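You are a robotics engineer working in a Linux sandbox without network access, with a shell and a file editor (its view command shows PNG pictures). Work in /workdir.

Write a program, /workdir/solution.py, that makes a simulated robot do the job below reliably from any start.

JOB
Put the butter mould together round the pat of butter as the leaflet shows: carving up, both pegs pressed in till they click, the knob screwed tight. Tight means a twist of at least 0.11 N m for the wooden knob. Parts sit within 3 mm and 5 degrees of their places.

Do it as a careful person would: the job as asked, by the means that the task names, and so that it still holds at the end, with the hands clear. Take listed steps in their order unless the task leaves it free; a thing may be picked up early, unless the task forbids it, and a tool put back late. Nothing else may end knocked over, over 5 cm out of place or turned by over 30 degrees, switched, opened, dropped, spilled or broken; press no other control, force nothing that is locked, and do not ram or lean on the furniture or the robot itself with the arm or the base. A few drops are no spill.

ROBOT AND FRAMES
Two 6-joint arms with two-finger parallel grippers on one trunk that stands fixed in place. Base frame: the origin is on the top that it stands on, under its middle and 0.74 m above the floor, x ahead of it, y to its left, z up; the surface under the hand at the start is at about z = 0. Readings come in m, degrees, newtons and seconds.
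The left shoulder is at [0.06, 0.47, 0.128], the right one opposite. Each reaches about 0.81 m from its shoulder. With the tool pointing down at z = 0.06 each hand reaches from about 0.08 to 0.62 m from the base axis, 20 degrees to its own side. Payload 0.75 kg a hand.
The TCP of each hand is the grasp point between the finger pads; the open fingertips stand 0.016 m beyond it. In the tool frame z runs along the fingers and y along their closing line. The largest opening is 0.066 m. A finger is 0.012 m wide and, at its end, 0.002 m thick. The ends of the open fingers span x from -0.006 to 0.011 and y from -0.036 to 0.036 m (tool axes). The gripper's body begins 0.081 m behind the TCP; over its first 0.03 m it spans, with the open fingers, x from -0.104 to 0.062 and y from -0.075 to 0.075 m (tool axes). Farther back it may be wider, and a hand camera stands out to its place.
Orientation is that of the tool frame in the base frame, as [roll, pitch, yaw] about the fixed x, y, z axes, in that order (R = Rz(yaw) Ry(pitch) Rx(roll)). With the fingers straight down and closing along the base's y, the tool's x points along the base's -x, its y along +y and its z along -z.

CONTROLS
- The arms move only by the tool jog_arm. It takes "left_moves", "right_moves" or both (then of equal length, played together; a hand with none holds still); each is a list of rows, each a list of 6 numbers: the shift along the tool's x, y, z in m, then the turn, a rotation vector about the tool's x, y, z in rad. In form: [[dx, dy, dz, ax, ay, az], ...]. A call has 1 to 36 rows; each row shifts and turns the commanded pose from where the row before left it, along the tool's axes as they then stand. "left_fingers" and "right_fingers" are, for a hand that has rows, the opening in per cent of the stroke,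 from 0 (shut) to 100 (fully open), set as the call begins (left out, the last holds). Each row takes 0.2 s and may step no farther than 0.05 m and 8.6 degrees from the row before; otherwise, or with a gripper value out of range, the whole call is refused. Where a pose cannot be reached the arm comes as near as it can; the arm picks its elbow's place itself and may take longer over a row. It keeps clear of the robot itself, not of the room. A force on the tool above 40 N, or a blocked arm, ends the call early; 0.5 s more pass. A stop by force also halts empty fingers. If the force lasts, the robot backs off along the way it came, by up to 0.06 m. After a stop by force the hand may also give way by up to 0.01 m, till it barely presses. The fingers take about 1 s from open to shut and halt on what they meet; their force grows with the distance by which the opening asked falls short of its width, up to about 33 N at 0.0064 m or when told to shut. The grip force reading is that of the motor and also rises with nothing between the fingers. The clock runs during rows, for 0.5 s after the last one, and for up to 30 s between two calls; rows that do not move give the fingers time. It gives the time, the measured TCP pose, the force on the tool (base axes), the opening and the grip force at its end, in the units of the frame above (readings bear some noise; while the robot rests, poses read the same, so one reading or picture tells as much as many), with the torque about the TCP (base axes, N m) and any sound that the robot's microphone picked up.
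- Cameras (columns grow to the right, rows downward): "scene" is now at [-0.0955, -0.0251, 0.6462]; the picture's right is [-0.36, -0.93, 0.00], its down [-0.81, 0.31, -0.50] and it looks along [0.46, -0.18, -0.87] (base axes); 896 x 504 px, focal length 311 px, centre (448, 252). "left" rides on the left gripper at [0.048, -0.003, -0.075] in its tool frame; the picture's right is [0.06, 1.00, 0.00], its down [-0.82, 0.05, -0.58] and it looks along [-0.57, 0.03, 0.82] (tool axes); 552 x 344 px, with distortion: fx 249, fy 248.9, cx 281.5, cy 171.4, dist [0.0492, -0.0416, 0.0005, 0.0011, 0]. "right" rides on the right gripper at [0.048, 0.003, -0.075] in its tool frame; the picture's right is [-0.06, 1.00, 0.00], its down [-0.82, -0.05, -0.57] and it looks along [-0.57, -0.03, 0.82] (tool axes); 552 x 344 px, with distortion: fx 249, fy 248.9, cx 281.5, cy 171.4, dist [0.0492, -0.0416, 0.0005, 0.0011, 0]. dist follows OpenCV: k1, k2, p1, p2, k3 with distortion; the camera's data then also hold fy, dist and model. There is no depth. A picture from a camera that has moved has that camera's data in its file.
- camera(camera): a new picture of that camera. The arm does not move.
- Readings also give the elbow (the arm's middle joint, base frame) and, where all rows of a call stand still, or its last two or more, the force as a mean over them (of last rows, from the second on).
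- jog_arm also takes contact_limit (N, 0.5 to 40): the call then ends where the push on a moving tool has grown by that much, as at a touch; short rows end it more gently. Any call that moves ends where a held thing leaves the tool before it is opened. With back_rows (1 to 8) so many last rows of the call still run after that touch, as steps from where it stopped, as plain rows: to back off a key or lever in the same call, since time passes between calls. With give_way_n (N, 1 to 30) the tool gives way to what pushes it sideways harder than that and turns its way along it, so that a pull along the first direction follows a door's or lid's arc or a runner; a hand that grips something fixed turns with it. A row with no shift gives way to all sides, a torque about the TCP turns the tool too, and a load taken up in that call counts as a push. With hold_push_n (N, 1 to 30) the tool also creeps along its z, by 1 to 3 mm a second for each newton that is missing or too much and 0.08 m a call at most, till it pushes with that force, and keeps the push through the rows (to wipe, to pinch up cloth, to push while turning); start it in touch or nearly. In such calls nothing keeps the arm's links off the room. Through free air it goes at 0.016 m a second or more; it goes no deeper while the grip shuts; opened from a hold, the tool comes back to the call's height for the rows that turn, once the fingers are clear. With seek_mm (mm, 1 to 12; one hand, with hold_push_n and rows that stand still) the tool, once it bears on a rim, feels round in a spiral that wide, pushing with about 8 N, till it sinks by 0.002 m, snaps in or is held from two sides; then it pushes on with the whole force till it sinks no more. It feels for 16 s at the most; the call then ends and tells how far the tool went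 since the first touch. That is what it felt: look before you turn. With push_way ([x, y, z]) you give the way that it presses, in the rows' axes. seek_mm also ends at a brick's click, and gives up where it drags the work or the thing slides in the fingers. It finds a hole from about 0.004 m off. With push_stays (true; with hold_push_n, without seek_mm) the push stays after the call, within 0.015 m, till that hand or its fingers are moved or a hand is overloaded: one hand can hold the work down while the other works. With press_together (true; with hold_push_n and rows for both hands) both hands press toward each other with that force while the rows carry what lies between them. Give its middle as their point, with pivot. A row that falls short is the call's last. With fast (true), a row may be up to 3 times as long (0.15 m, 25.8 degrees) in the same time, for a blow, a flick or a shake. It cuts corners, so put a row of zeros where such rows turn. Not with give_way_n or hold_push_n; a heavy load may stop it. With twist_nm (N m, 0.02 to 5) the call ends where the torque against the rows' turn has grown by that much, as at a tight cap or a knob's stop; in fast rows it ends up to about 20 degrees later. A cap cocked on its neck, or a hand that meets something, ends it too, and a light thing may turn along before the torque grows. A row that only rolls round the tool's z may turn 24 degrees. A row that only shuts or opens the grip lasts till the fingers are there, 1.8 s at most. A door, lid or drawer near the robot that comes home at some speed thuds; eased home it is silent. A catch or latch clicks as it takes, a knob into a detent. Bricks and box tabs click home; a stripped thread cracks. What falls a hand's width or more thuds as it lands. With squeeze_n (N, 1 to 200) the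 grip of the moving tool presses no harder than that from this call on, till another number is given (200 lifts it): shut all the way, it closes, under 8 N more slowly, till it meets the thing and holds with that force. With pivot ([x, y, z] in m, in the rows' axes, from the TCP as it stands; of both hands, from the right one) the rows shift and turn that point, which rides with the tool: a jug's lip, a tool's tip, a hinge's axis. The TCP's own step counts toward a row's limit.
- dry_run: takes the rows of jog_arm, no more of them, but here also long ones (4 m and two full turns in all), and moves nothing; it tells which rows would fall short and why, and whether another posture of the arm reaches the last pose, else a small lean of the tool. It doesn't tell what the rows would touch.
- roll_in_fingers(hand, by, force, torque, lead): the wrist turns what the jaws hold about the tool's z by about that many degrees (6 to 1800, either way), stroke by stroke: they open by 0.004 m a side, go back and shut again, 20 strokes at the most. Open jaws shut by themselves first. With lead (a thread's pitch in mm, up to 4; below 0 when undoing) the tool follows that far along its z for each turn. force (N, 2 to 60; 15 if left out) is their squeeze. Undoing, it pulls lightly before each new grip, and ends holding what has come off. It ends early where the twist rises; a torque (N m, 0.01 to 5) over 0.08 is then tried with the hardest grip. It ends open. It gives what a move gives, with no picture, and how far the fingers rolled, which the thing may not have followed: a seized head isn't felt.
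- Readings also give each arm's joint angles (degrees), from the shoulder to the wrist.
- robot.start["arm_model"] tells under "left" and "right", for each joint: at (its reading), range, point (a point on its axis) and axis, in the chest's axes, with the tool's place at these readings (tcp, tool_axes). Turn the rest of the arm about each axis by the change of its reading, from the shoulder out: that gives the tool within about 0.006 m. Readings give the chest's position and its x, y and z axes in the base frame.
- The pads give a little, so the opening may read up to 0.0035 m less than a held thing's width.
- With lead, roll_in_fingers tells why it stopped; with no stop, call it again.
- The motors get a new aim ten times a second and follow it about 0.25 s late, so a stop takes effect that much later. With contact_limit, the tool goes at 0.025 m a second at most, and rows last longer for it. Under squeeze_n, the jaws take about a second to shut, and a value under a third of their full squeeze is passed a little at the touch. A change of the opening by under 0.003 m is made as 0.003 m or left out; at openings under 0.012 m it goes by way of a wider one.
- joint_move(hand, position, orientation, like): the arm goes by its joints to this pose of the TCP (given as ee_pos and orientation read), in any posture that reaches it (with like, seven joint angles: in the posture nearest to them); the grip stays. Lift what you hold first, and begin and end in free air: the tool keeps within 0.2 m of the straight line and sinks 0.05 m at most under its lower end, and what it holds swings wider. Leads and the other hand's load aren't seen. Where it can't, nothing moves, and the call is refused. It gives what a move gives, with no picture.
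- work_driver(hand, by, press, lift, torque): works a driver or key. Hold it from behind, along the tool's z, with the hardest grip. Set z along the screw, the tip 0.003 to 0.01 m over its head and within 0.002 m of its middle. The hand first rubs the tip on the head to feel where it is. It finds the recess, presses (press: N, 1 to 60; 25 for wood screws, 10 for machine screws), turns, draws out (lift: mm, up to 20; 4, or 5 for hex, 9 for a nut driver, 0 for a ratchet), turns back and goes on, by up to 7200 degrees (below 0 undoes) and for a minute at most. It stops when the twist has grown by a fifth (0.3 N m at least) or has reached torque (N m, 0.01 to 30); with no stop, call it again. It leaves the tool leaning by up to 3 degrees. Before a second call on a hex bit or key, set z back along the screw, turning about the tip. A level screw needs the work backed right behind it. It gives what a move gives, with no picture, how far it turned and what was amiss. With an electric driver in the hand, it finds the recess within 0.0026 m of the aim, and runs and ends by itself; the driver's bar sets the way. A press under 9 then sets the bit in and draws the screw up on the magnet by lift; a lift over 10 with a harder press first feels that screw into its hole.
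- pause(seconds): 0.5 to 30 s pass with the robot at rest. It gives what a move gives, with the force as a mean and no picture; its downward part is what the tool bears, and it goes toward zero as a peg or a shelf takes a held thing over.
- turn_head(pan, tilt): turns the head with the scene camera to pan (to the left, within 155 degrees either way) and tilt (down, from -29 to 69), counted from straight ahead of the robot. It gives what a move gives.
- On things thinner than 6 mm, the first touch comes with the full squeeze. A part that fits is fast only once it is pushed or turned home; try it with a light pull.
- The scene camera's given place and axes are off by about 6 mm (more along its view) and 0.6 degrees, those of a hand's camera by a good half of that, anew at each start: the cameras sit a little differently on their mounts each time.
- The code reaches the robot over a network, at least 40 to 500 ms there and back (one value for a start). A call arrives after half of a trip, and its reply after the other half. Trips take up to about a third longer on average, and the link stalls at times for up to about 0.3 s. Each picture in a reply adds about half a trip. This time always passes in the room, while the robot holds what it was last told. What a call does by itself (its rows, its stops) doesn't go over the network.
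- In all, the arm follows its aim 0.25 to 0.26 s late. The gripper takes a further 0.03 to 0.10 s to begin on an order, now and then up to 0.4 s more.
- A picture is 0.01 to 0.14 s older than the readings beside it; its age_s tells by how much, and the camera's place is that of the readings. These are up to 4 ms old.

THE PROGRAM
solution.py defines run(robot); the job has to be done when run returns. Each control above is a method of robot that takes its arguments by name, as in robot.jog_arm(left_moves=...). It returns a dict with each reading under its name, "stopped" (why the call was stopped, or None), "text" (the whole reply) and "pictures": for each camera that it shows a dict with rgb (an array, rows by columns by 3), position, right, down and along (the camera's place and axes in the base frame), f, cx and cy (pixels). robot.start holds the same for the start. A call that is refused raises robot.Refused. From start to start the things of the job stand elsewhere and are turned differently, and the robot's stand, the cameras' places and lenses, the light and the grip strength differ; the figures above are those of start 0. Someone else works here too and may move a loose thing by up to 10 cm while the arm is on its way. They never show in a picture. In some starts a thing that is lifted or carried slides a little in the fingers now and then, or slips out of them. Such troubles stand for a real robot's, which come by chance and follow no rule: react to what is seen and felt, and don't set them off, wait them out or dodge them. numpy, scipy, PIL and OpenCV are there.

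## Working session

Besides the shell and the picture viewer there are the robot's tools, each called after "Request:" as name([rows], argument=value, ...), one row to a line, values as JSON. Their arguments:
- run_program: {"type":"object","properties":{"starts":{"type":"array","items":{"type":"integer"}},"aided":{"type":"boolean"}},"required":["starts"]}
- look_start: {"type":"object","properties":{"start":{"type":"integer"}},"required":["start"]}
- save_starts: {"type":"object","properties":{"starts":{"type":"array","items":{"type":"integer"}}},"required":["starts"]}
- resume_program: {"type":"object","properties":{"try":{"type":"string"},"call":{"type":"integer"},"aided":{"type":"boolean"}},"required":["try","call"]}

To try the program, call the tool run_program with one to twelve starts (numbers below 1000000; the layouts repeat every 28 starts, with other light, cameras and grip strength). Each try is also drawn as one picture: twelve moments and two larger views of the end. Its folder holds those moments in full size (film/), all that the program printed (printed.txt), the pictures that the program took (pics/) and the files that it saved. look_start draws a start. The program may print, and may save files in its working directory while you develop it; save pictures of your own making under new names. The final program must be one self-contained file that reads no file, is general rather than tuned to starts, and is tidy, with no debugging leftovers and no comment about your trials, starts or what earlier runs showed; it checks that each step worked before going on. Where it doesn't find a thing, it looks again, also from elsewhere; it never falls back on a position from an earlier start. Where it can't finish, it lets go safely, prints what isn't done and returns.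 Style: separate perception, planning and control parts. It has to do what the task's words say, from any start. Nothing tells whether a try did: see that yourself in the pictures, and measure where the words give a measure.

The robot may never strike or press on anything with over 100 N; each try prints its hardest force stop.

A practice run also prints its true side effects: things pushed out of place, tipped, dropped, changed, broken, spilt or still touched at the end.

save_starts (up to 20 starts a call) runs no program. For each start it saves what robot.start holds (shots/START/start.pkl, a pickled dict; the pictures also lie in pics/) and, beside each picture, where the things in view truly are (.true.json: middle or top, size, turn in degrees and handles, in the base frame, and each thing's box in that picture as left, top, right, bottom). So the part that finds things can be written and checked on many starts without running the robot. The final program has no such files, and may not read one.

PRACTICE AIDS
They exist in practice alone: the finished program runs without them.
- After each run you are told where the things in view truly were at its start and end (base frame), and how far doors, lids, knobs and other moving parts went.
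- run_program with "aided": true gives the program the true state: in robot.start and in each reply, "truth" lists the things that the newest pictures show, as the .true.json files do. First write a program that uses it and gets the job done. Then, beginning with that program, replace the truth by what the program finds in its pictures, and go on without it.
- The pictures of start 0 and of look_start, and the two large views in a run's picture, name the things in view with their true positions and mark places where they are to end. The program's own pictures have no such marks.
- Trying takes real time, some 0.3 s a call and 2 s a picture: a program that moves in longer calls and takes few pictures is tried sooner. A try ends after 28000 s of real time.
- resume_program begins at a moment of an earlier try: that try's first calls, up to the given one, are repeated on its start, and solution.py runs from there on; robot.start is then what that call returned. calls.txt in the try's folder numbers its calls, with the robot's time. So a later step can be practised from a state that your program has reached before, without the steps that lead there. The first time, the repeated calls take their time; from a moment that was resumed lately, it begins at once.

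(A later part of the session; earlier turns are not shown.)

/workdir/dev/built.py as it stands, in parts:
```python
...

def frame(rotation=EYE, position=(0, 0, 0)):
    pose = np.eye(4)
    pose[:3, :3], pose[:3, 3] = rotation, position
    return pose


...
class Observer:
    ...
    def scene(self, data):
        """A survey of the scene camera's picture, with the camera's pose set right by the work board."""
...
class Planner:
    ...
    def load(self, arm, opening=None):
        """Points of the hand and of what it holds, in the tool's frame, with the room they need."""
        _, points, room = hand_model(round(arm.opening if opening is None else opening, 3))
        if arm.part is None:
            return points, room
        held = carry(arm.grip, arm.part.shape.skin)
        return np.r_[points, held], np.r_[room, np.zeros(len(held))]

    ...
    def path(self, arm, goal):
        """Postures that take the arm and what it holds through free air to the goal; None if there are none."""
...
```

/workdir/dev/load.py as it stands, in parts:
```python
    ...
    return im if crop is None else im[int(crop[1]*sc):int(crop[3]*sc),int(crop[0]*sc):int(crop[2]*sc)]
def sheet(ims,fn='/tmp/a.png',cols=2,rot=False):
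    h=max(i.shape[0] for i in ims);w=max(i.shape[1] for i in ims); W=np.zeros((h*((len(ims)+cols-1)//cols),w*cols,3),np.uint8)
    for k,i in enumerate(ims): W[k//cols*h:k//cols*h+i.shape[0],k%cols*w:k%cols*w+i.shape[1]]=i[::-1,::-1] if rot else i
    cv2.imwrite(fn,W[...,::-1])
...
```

View /workdir/runs/071_start235/film.png

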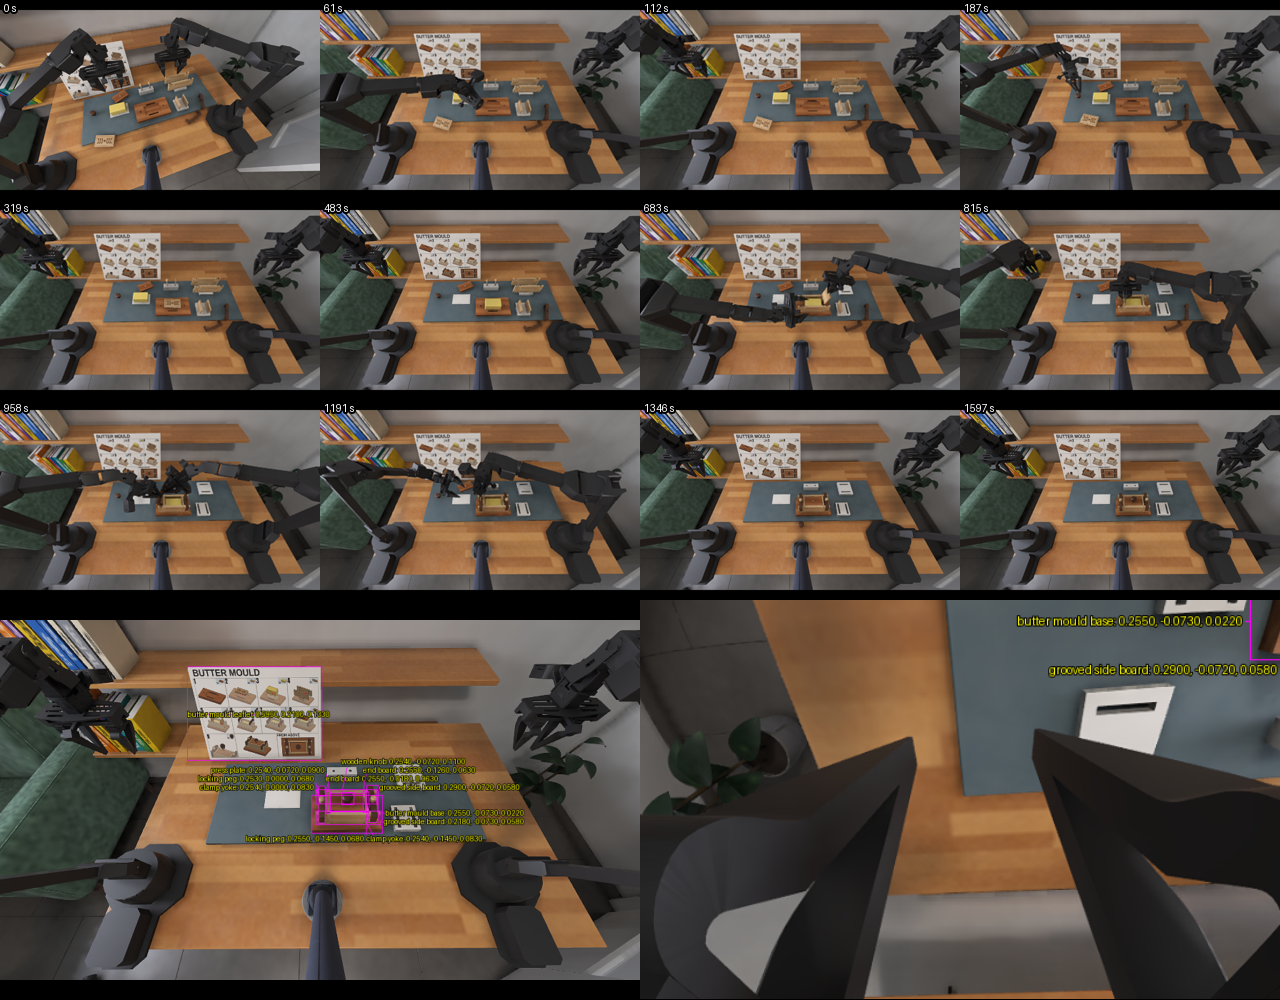

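```bash
cd /workdir; ls runs/071_start235/pics | head -8; cat runs/071_start235/pics/$(ls runs/071_start235/pics | grep scene.json | sed -n 3p); cat > /tmp/v1.py <<'E'
import glob,json,re,numpy as np,cv2,os
# true end positions (base, then yaw) copied from the reply
end={230:(.265,-.011),231:(.314,.042),232:(.314,-.057),233:(.313,-.078),234:(.312,-.042),235:(.255,-.073),236:(.257,.08),237:(.314,.003),239:(.31,-.046),240:(.31,-.045),241:(.315,.084),242:(.265,-.01)}
tiles=[]
for s,(x,y) in end.items():
    seq=[]
    for f in sorted(glob.glob(f'runs/071_start{s}/pics/*scene.json'),key=lambda f:int(os.path.basename(f).split('_')[0])):
        j=json.load(open(f)); j=j.get('camera',j) if isinstance(j.get('camera',None),dict) else j
        im=cv2.imread(glob.glob(f[:-5]+'.[pj][np]g')[0])
        d=np.array([x,y,.045])-j['position']; z=d@j['along']
        u=int(j['cx']+j['f']*(d@j['right'])/z); v=int(j['cy']+j['f']*(d@j['down'])/z)
        c=im[v-50:v+50,u-50:u+50]
        if c.shape[:2]!=(100,100): continue
        h=cv2.cvtColor(c[40:60,40:60],cv2.COLOR_BGR2HSV)
        seq.append((os.path.basename(f).split('_')[0],c,((h[...,0]>21)&(h[...,0]<36)&(h[...,1]>70)&(h[...,2]>110)).mean()))
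    k=next(i for i,q in enumerate(seq) if q[2]>.4)
    row=[]
    for i in (k-1,k):
        t=cv2.resize(seq[i][1],(260,260),interpolation=cv2.INTER_CUBIC); cv2.putText(t,f'{s}/{seq[i][0]}',(4,18),0,.6,(0,0,255),2); row.append(t)
    tiles.append(np.hstack(row))
cv2.imwrite('/tmp/a.png',np.vstack([np.hstack(tiles[i:i+3]) for i in range(0,12,3)]))
E
python /tmp/v1.py
cat > /tmp/v2.py <<'E'
import numpy as np
R={
230:"265 -11 -90|229 -11 -91|301 -11 89|265 43 -90|264 -66 -90|264 -84 -91|266 62 89|265 -11 -92|265 62|264 -84|265 -11",
231:"314 42 -90|278 43 -91|350 42 89|314 97 89|314 -12 -91|315 115 89|313 -30 89|314 43 88|314 115|313 -30|314 43",
232:"314 -57 -90|277 -57 -90|350 -57 90|313 -3 -90|313 -111 -90|314 16 -90|313 -130 90|313 -57 88|313 16|314 -130|313 -57",
233:"313 -78 -11|321 -43 168|306 -114 -12|367 -89 -12|260 -67 -11|242 -63 168|385 -93 168|313 -79 167|385 -93|242 -64|313 -79",
234:"312 -42 -19|301 -76 -19|324 -8 161|364 -60 -19|261 -25 -19|244 -18 161|381 -66 -19|313 -43 160|381 -66|243 -19|313 -43",
235:"255 -73 -89|218 -73 -90|290 -72 90|255 -18 -90|255 -126 -89|254 -145 90|254 0 90|254 -72 -91|253 0|255 -145|254 -72",
236:"257 80 -73|222 69 -73|291 91 107|241 132 107|272 28 -73|235 150 107|277 10 -73|256 80 105|235 150|278 10|256 80",
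237:"314 3 1|314 39 180|314 -33 0|368 4 0|260 4 0|387 4 -180|242 3 -180|314 4 179|387 4|241 3|314 4",
239:"310 -46 -90|274 -46 -91|346 -46 89|311 8 -90|309 -100 -90|309 -119 -91|311 27 89|310 -46 88|311 27|310 -119|310 -46",
240:"310 -45 -91|274 -45 -91|346 -46 89|311 9 -91|309 -100 -91|311 27 -91|309 -119 89|310 -46 88|311 27|309 -119|310 -46",
241:"315 84 18|326 50 17|303 118 -163|366 100 -162|263 68 18|245 62 -163|384 106 -163|314 84 16|245 62|384 106|314 84",
242:"265 -10 -90|229 -9 -91|301 -10 89|265 45 -91|265 -64 -91|266 64 89|264 -83 89|265 -9 -92|265 64|265 -83|265 -9"}
nom=[(0,36),(0,36),(54,0),(54,0),(73,0),(73,0),(0,0),(73,0),(73,0),(0,0)]
for s,t in R.items():
    p=[list(map(float,q.split())) for q in t.split('|')]; b=p[0]; a=np.radians(b[2]); M=np.array([[np.cos(a),np.sin(a)],[-np.sin(a),np.cos(a)]])
    e=[np.linalg.norm(np.abs(M@(np.array(q[:2])-b[:2]))-n) for q,n in zip(p[1:],nom)]
    r=[abs((q[2]-b[2]+90)%180-90) for q in p[1:] if len(q)>2]
    print(s,round(max(e),1),'mm',max(r),'deg')
E
python /tmp/v2.py
```

```text
000_left.json
000_left.png
000_right.json
000_right.png
000_scene.json
000_scene.png
010_scene.json
010_scene.png
{"position": [-0.0881, 0.0, 0.6488], "right": [0.0007, -1.0, 0.0], "down": [-0.8487, -0.0006, -0.5289], "along": [0.5289, 0.0004, -0.8487], "f": 314.1, "cx": 448.0, "cy": 252.0, "age_s": 0.028}230 1.4 mm 2.0 deg
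231 1.4 mm 2.0 deg
232 1.0 mm 2.0 deg
233 1.3 mm 2.0 deg
234 1.4 mm 1.0 deg
235 2.5 mm 2.0 deg
236 1.4 mm 2.0 deg
237 1.9 mm 2.0 deg
239 1.0 mm 2.0 deg
240 1.0 mm 1.0 deg
241 1.0 mm 2.0 deg
242 1.4 mm 2.0 deg
```

View /tmp/a.png

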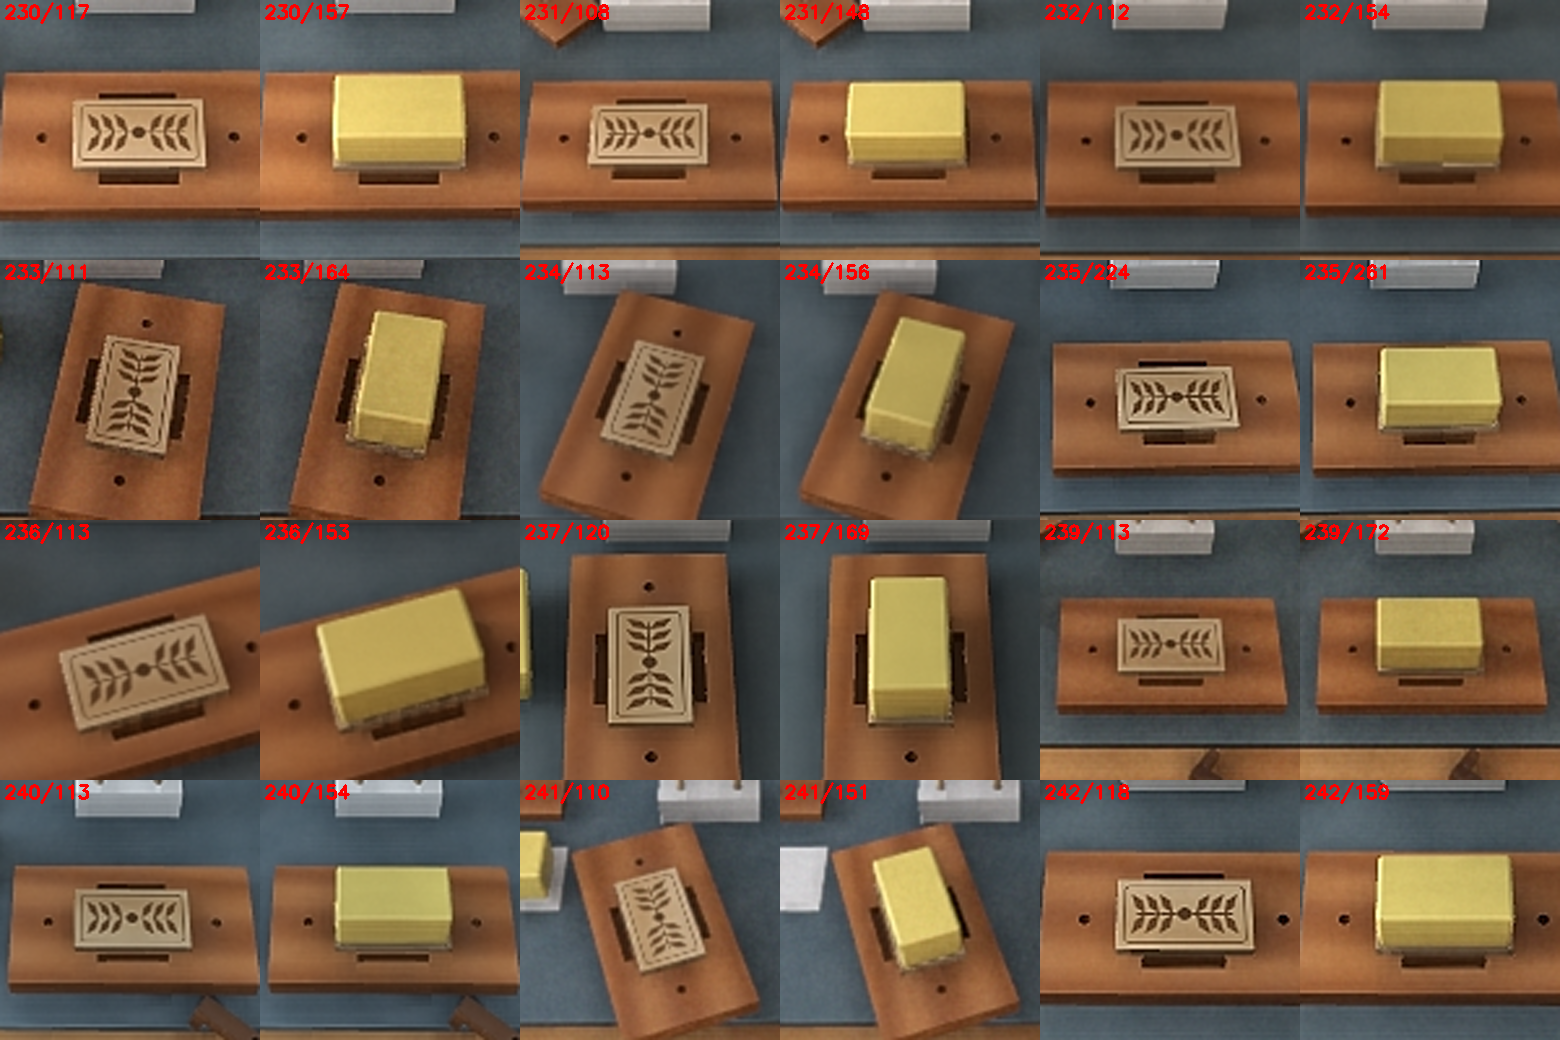

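```bash
cd /workdir; cat > /tmp/v3.py <<'E'
import glob,sys,numpy as np,cv2,os
s,a,b,out=sys.argv[1],int(sys.argv[2]),int(sys.argv[3]),sys.argv[4]
fs=[f for f in sorted(glob.glob(f'runs/071_start{s}/pics/*scene.png'),key=lambda f:int(os.path.basename(f).split('_')[0])) if a<=int(os.path.basename(f).split('_')[0])<=b]
print(len(fs),[os.path.basename(f).split('_')[0] for f in fs])
if len(fs)>20: fs=[fs[int(i)] for i in np.linspace(0,len(fs)-1,20)]
T=[]
for f in fs:
    t=cv2.imread(f)[150:400,230:660].copy(); t=cv2.resize(t,(387,225)); cv2.putText(t,s+'/'+os.path.basename(f).split('_')[0],(4,18),0,.6,(0,0,255),2); T.append(t)
while len(T)%4: T.append(T[0]*0)
cv2.imwrite(out,np.vstack([np.hstack(T[i:i+4]) for i in range(0,len(T),4)]))
E
python /tmp/v3.py 235 20 230 /tmp/a.png; python /tmp/v3.py 234 560 830 /tmp/b.png; python /tmp/v3.py 242 300 520 /tmp/c.png; python /tmp/v3.py 237 380 640 /tmp/d.png; grep -n "cannot be passed on" -B22 -A6 src/*.py | cut -c1-170
```

```text
5 ['062', '064', '091', '159', '224']
8 ['571', '614', '638', '651', '664', '710', '735', '761']
4 ['312', '356', '415', '515']
6 ['409', '468', '519', '570', '583', '627']
src/h_job.py-104-
src/h_job.py-105-    def recover(self, arm):
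src/h_job.py-106-        """After a mishap: finds out whether the hand still holds its part, and draws it clear."""
src/h_job.py-107-        arm.wait(1.5)
src/h_job.py-108-        part = arm.part
src/h_job.py-109-        if part and not arm.holds():
src/h_job.py-110-            arm.part = None
src/h_job.py-111-            part.holder = next((other for other in self.arms if other.part is part), None)
src/h_job.py-112-            if part.holder is None:
src/h_job.py-113-                part.lose(arm.tool @ arm.grip)
src/h_job.py-114-        if arm.part and part.seat is not None:
src/h_job.py-115-            self.let_go(arm)
src/h_job.py-116-        elif arm.part:
src/h_job.py-117-            arm.reach(shifted(arm.tool, Z * self.planner.lift_of(part, arm.tool @ arm.grip)), 3 * MM)
src/h_job.py-118-            part.propped = False
src/h_job.py-119-        elif hand_clearance(arm.tool, arm.opening, self.planner.obstacles() + self.planner.beside(arm), 0.05) < 0.05:
src/h_job.py-120-            arm.reach(backed(arm.tool, 0.035))
src/h_job.py-121-
src/h_job.py-122-    def hand_over(self, giver, taker, grasp):
src/h_job.py-123-        part = giver.part
src/h_job.py-124-        pose = self.planner.meeting(giver, giver.grasp(), taker, grasp)[1]
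src/h_job.py-125-        if pose is None:
src/h_job.py:126:            raise Trouble(f"the {part.kind} cannot be passed on")
src/h_job.py-127-        self.go(giver, pose @ inverse(giver.grip))
src/h_job.py-128-        self.observer.in_hand(giver, 8 * MM)
src/h_job.py-129-        part.pose = giver.tool @ giver.grip
src/h_job.py-130-        self.go(taker, backed(part.pose @ grasp.tool, 0.06), opening=grasp.opening + 6 * MM)
src/h_job.py-131-        for reach, back in ((12 * MM, 0.025), (5 * MM, 0)):
src/h_job.py-132-            self.observer.spot(taker, part, reach)
```

View /tmp/a.png

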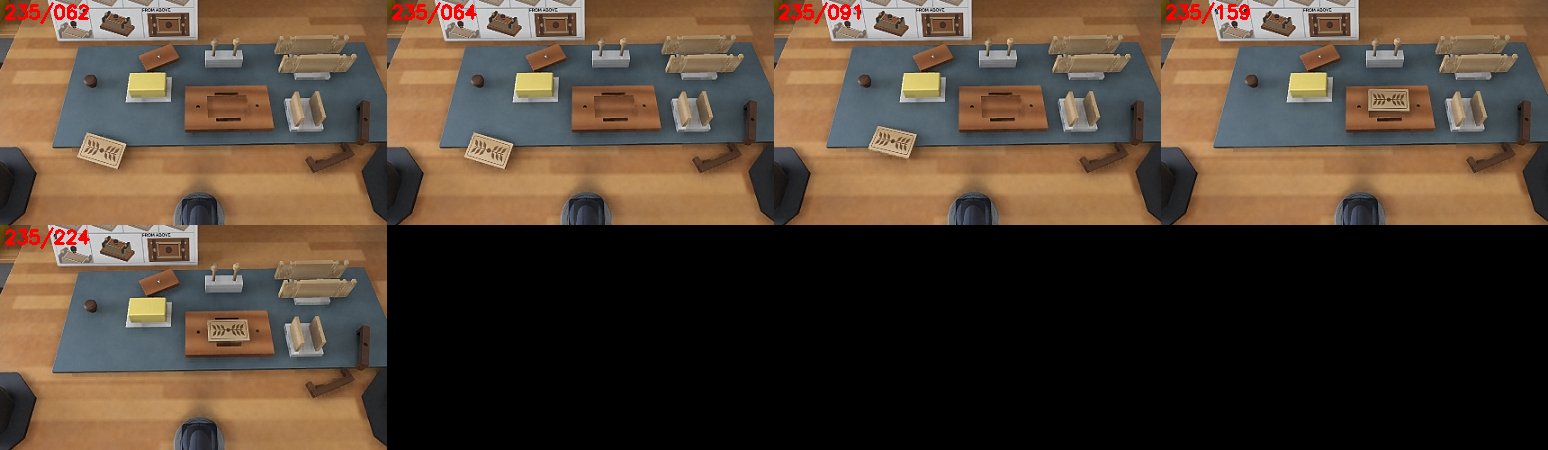

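View /tmp/b.png

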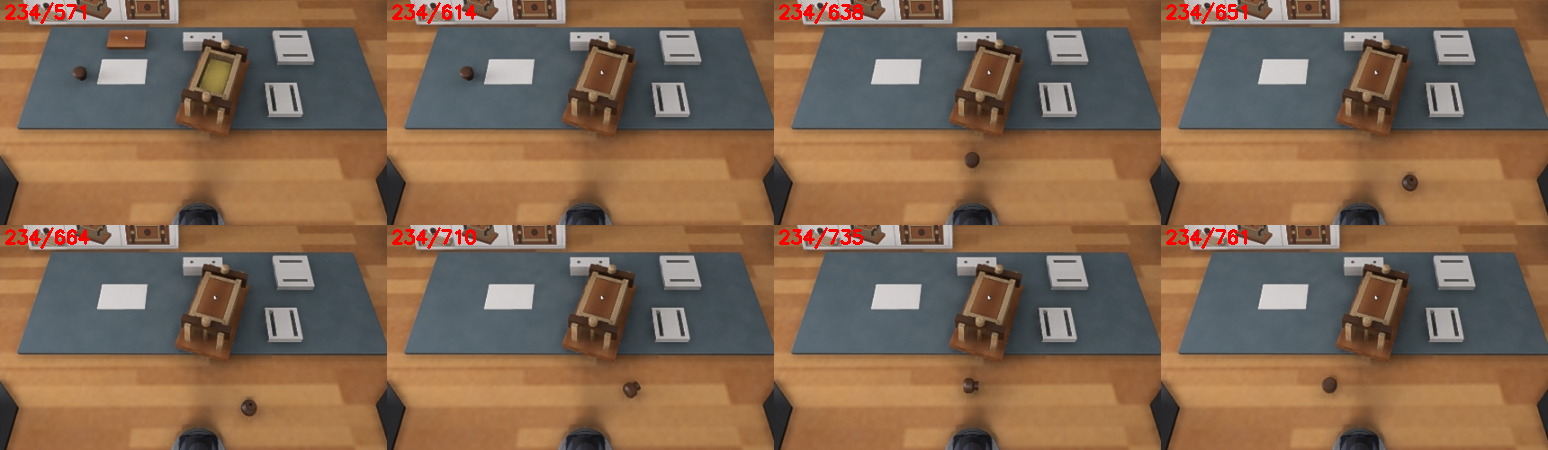

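View /tmp/d.png

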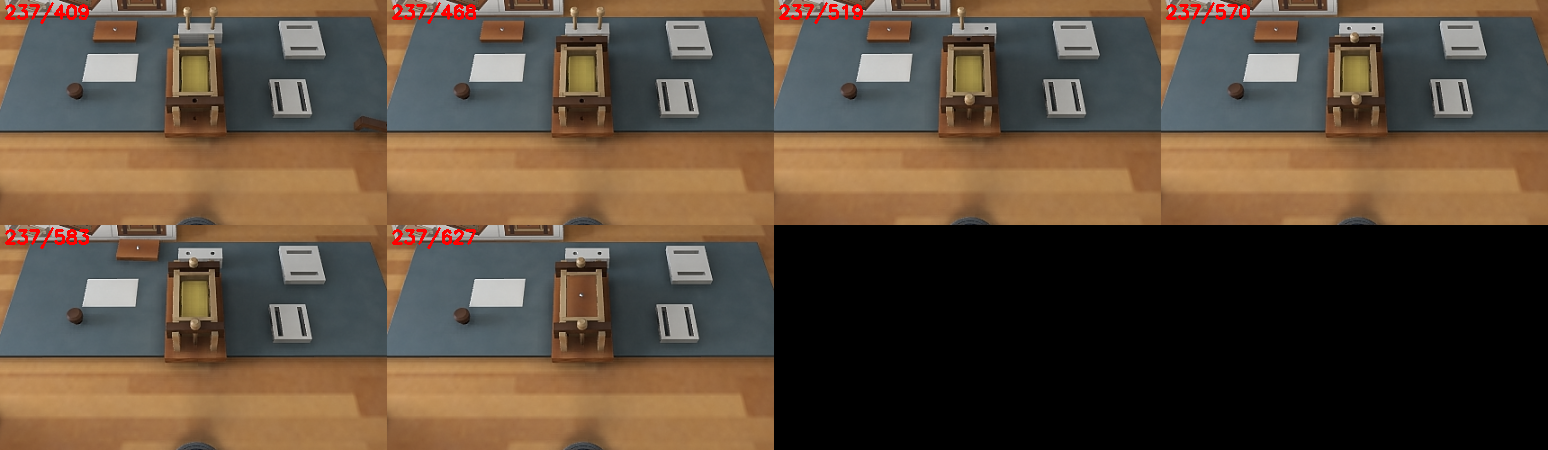

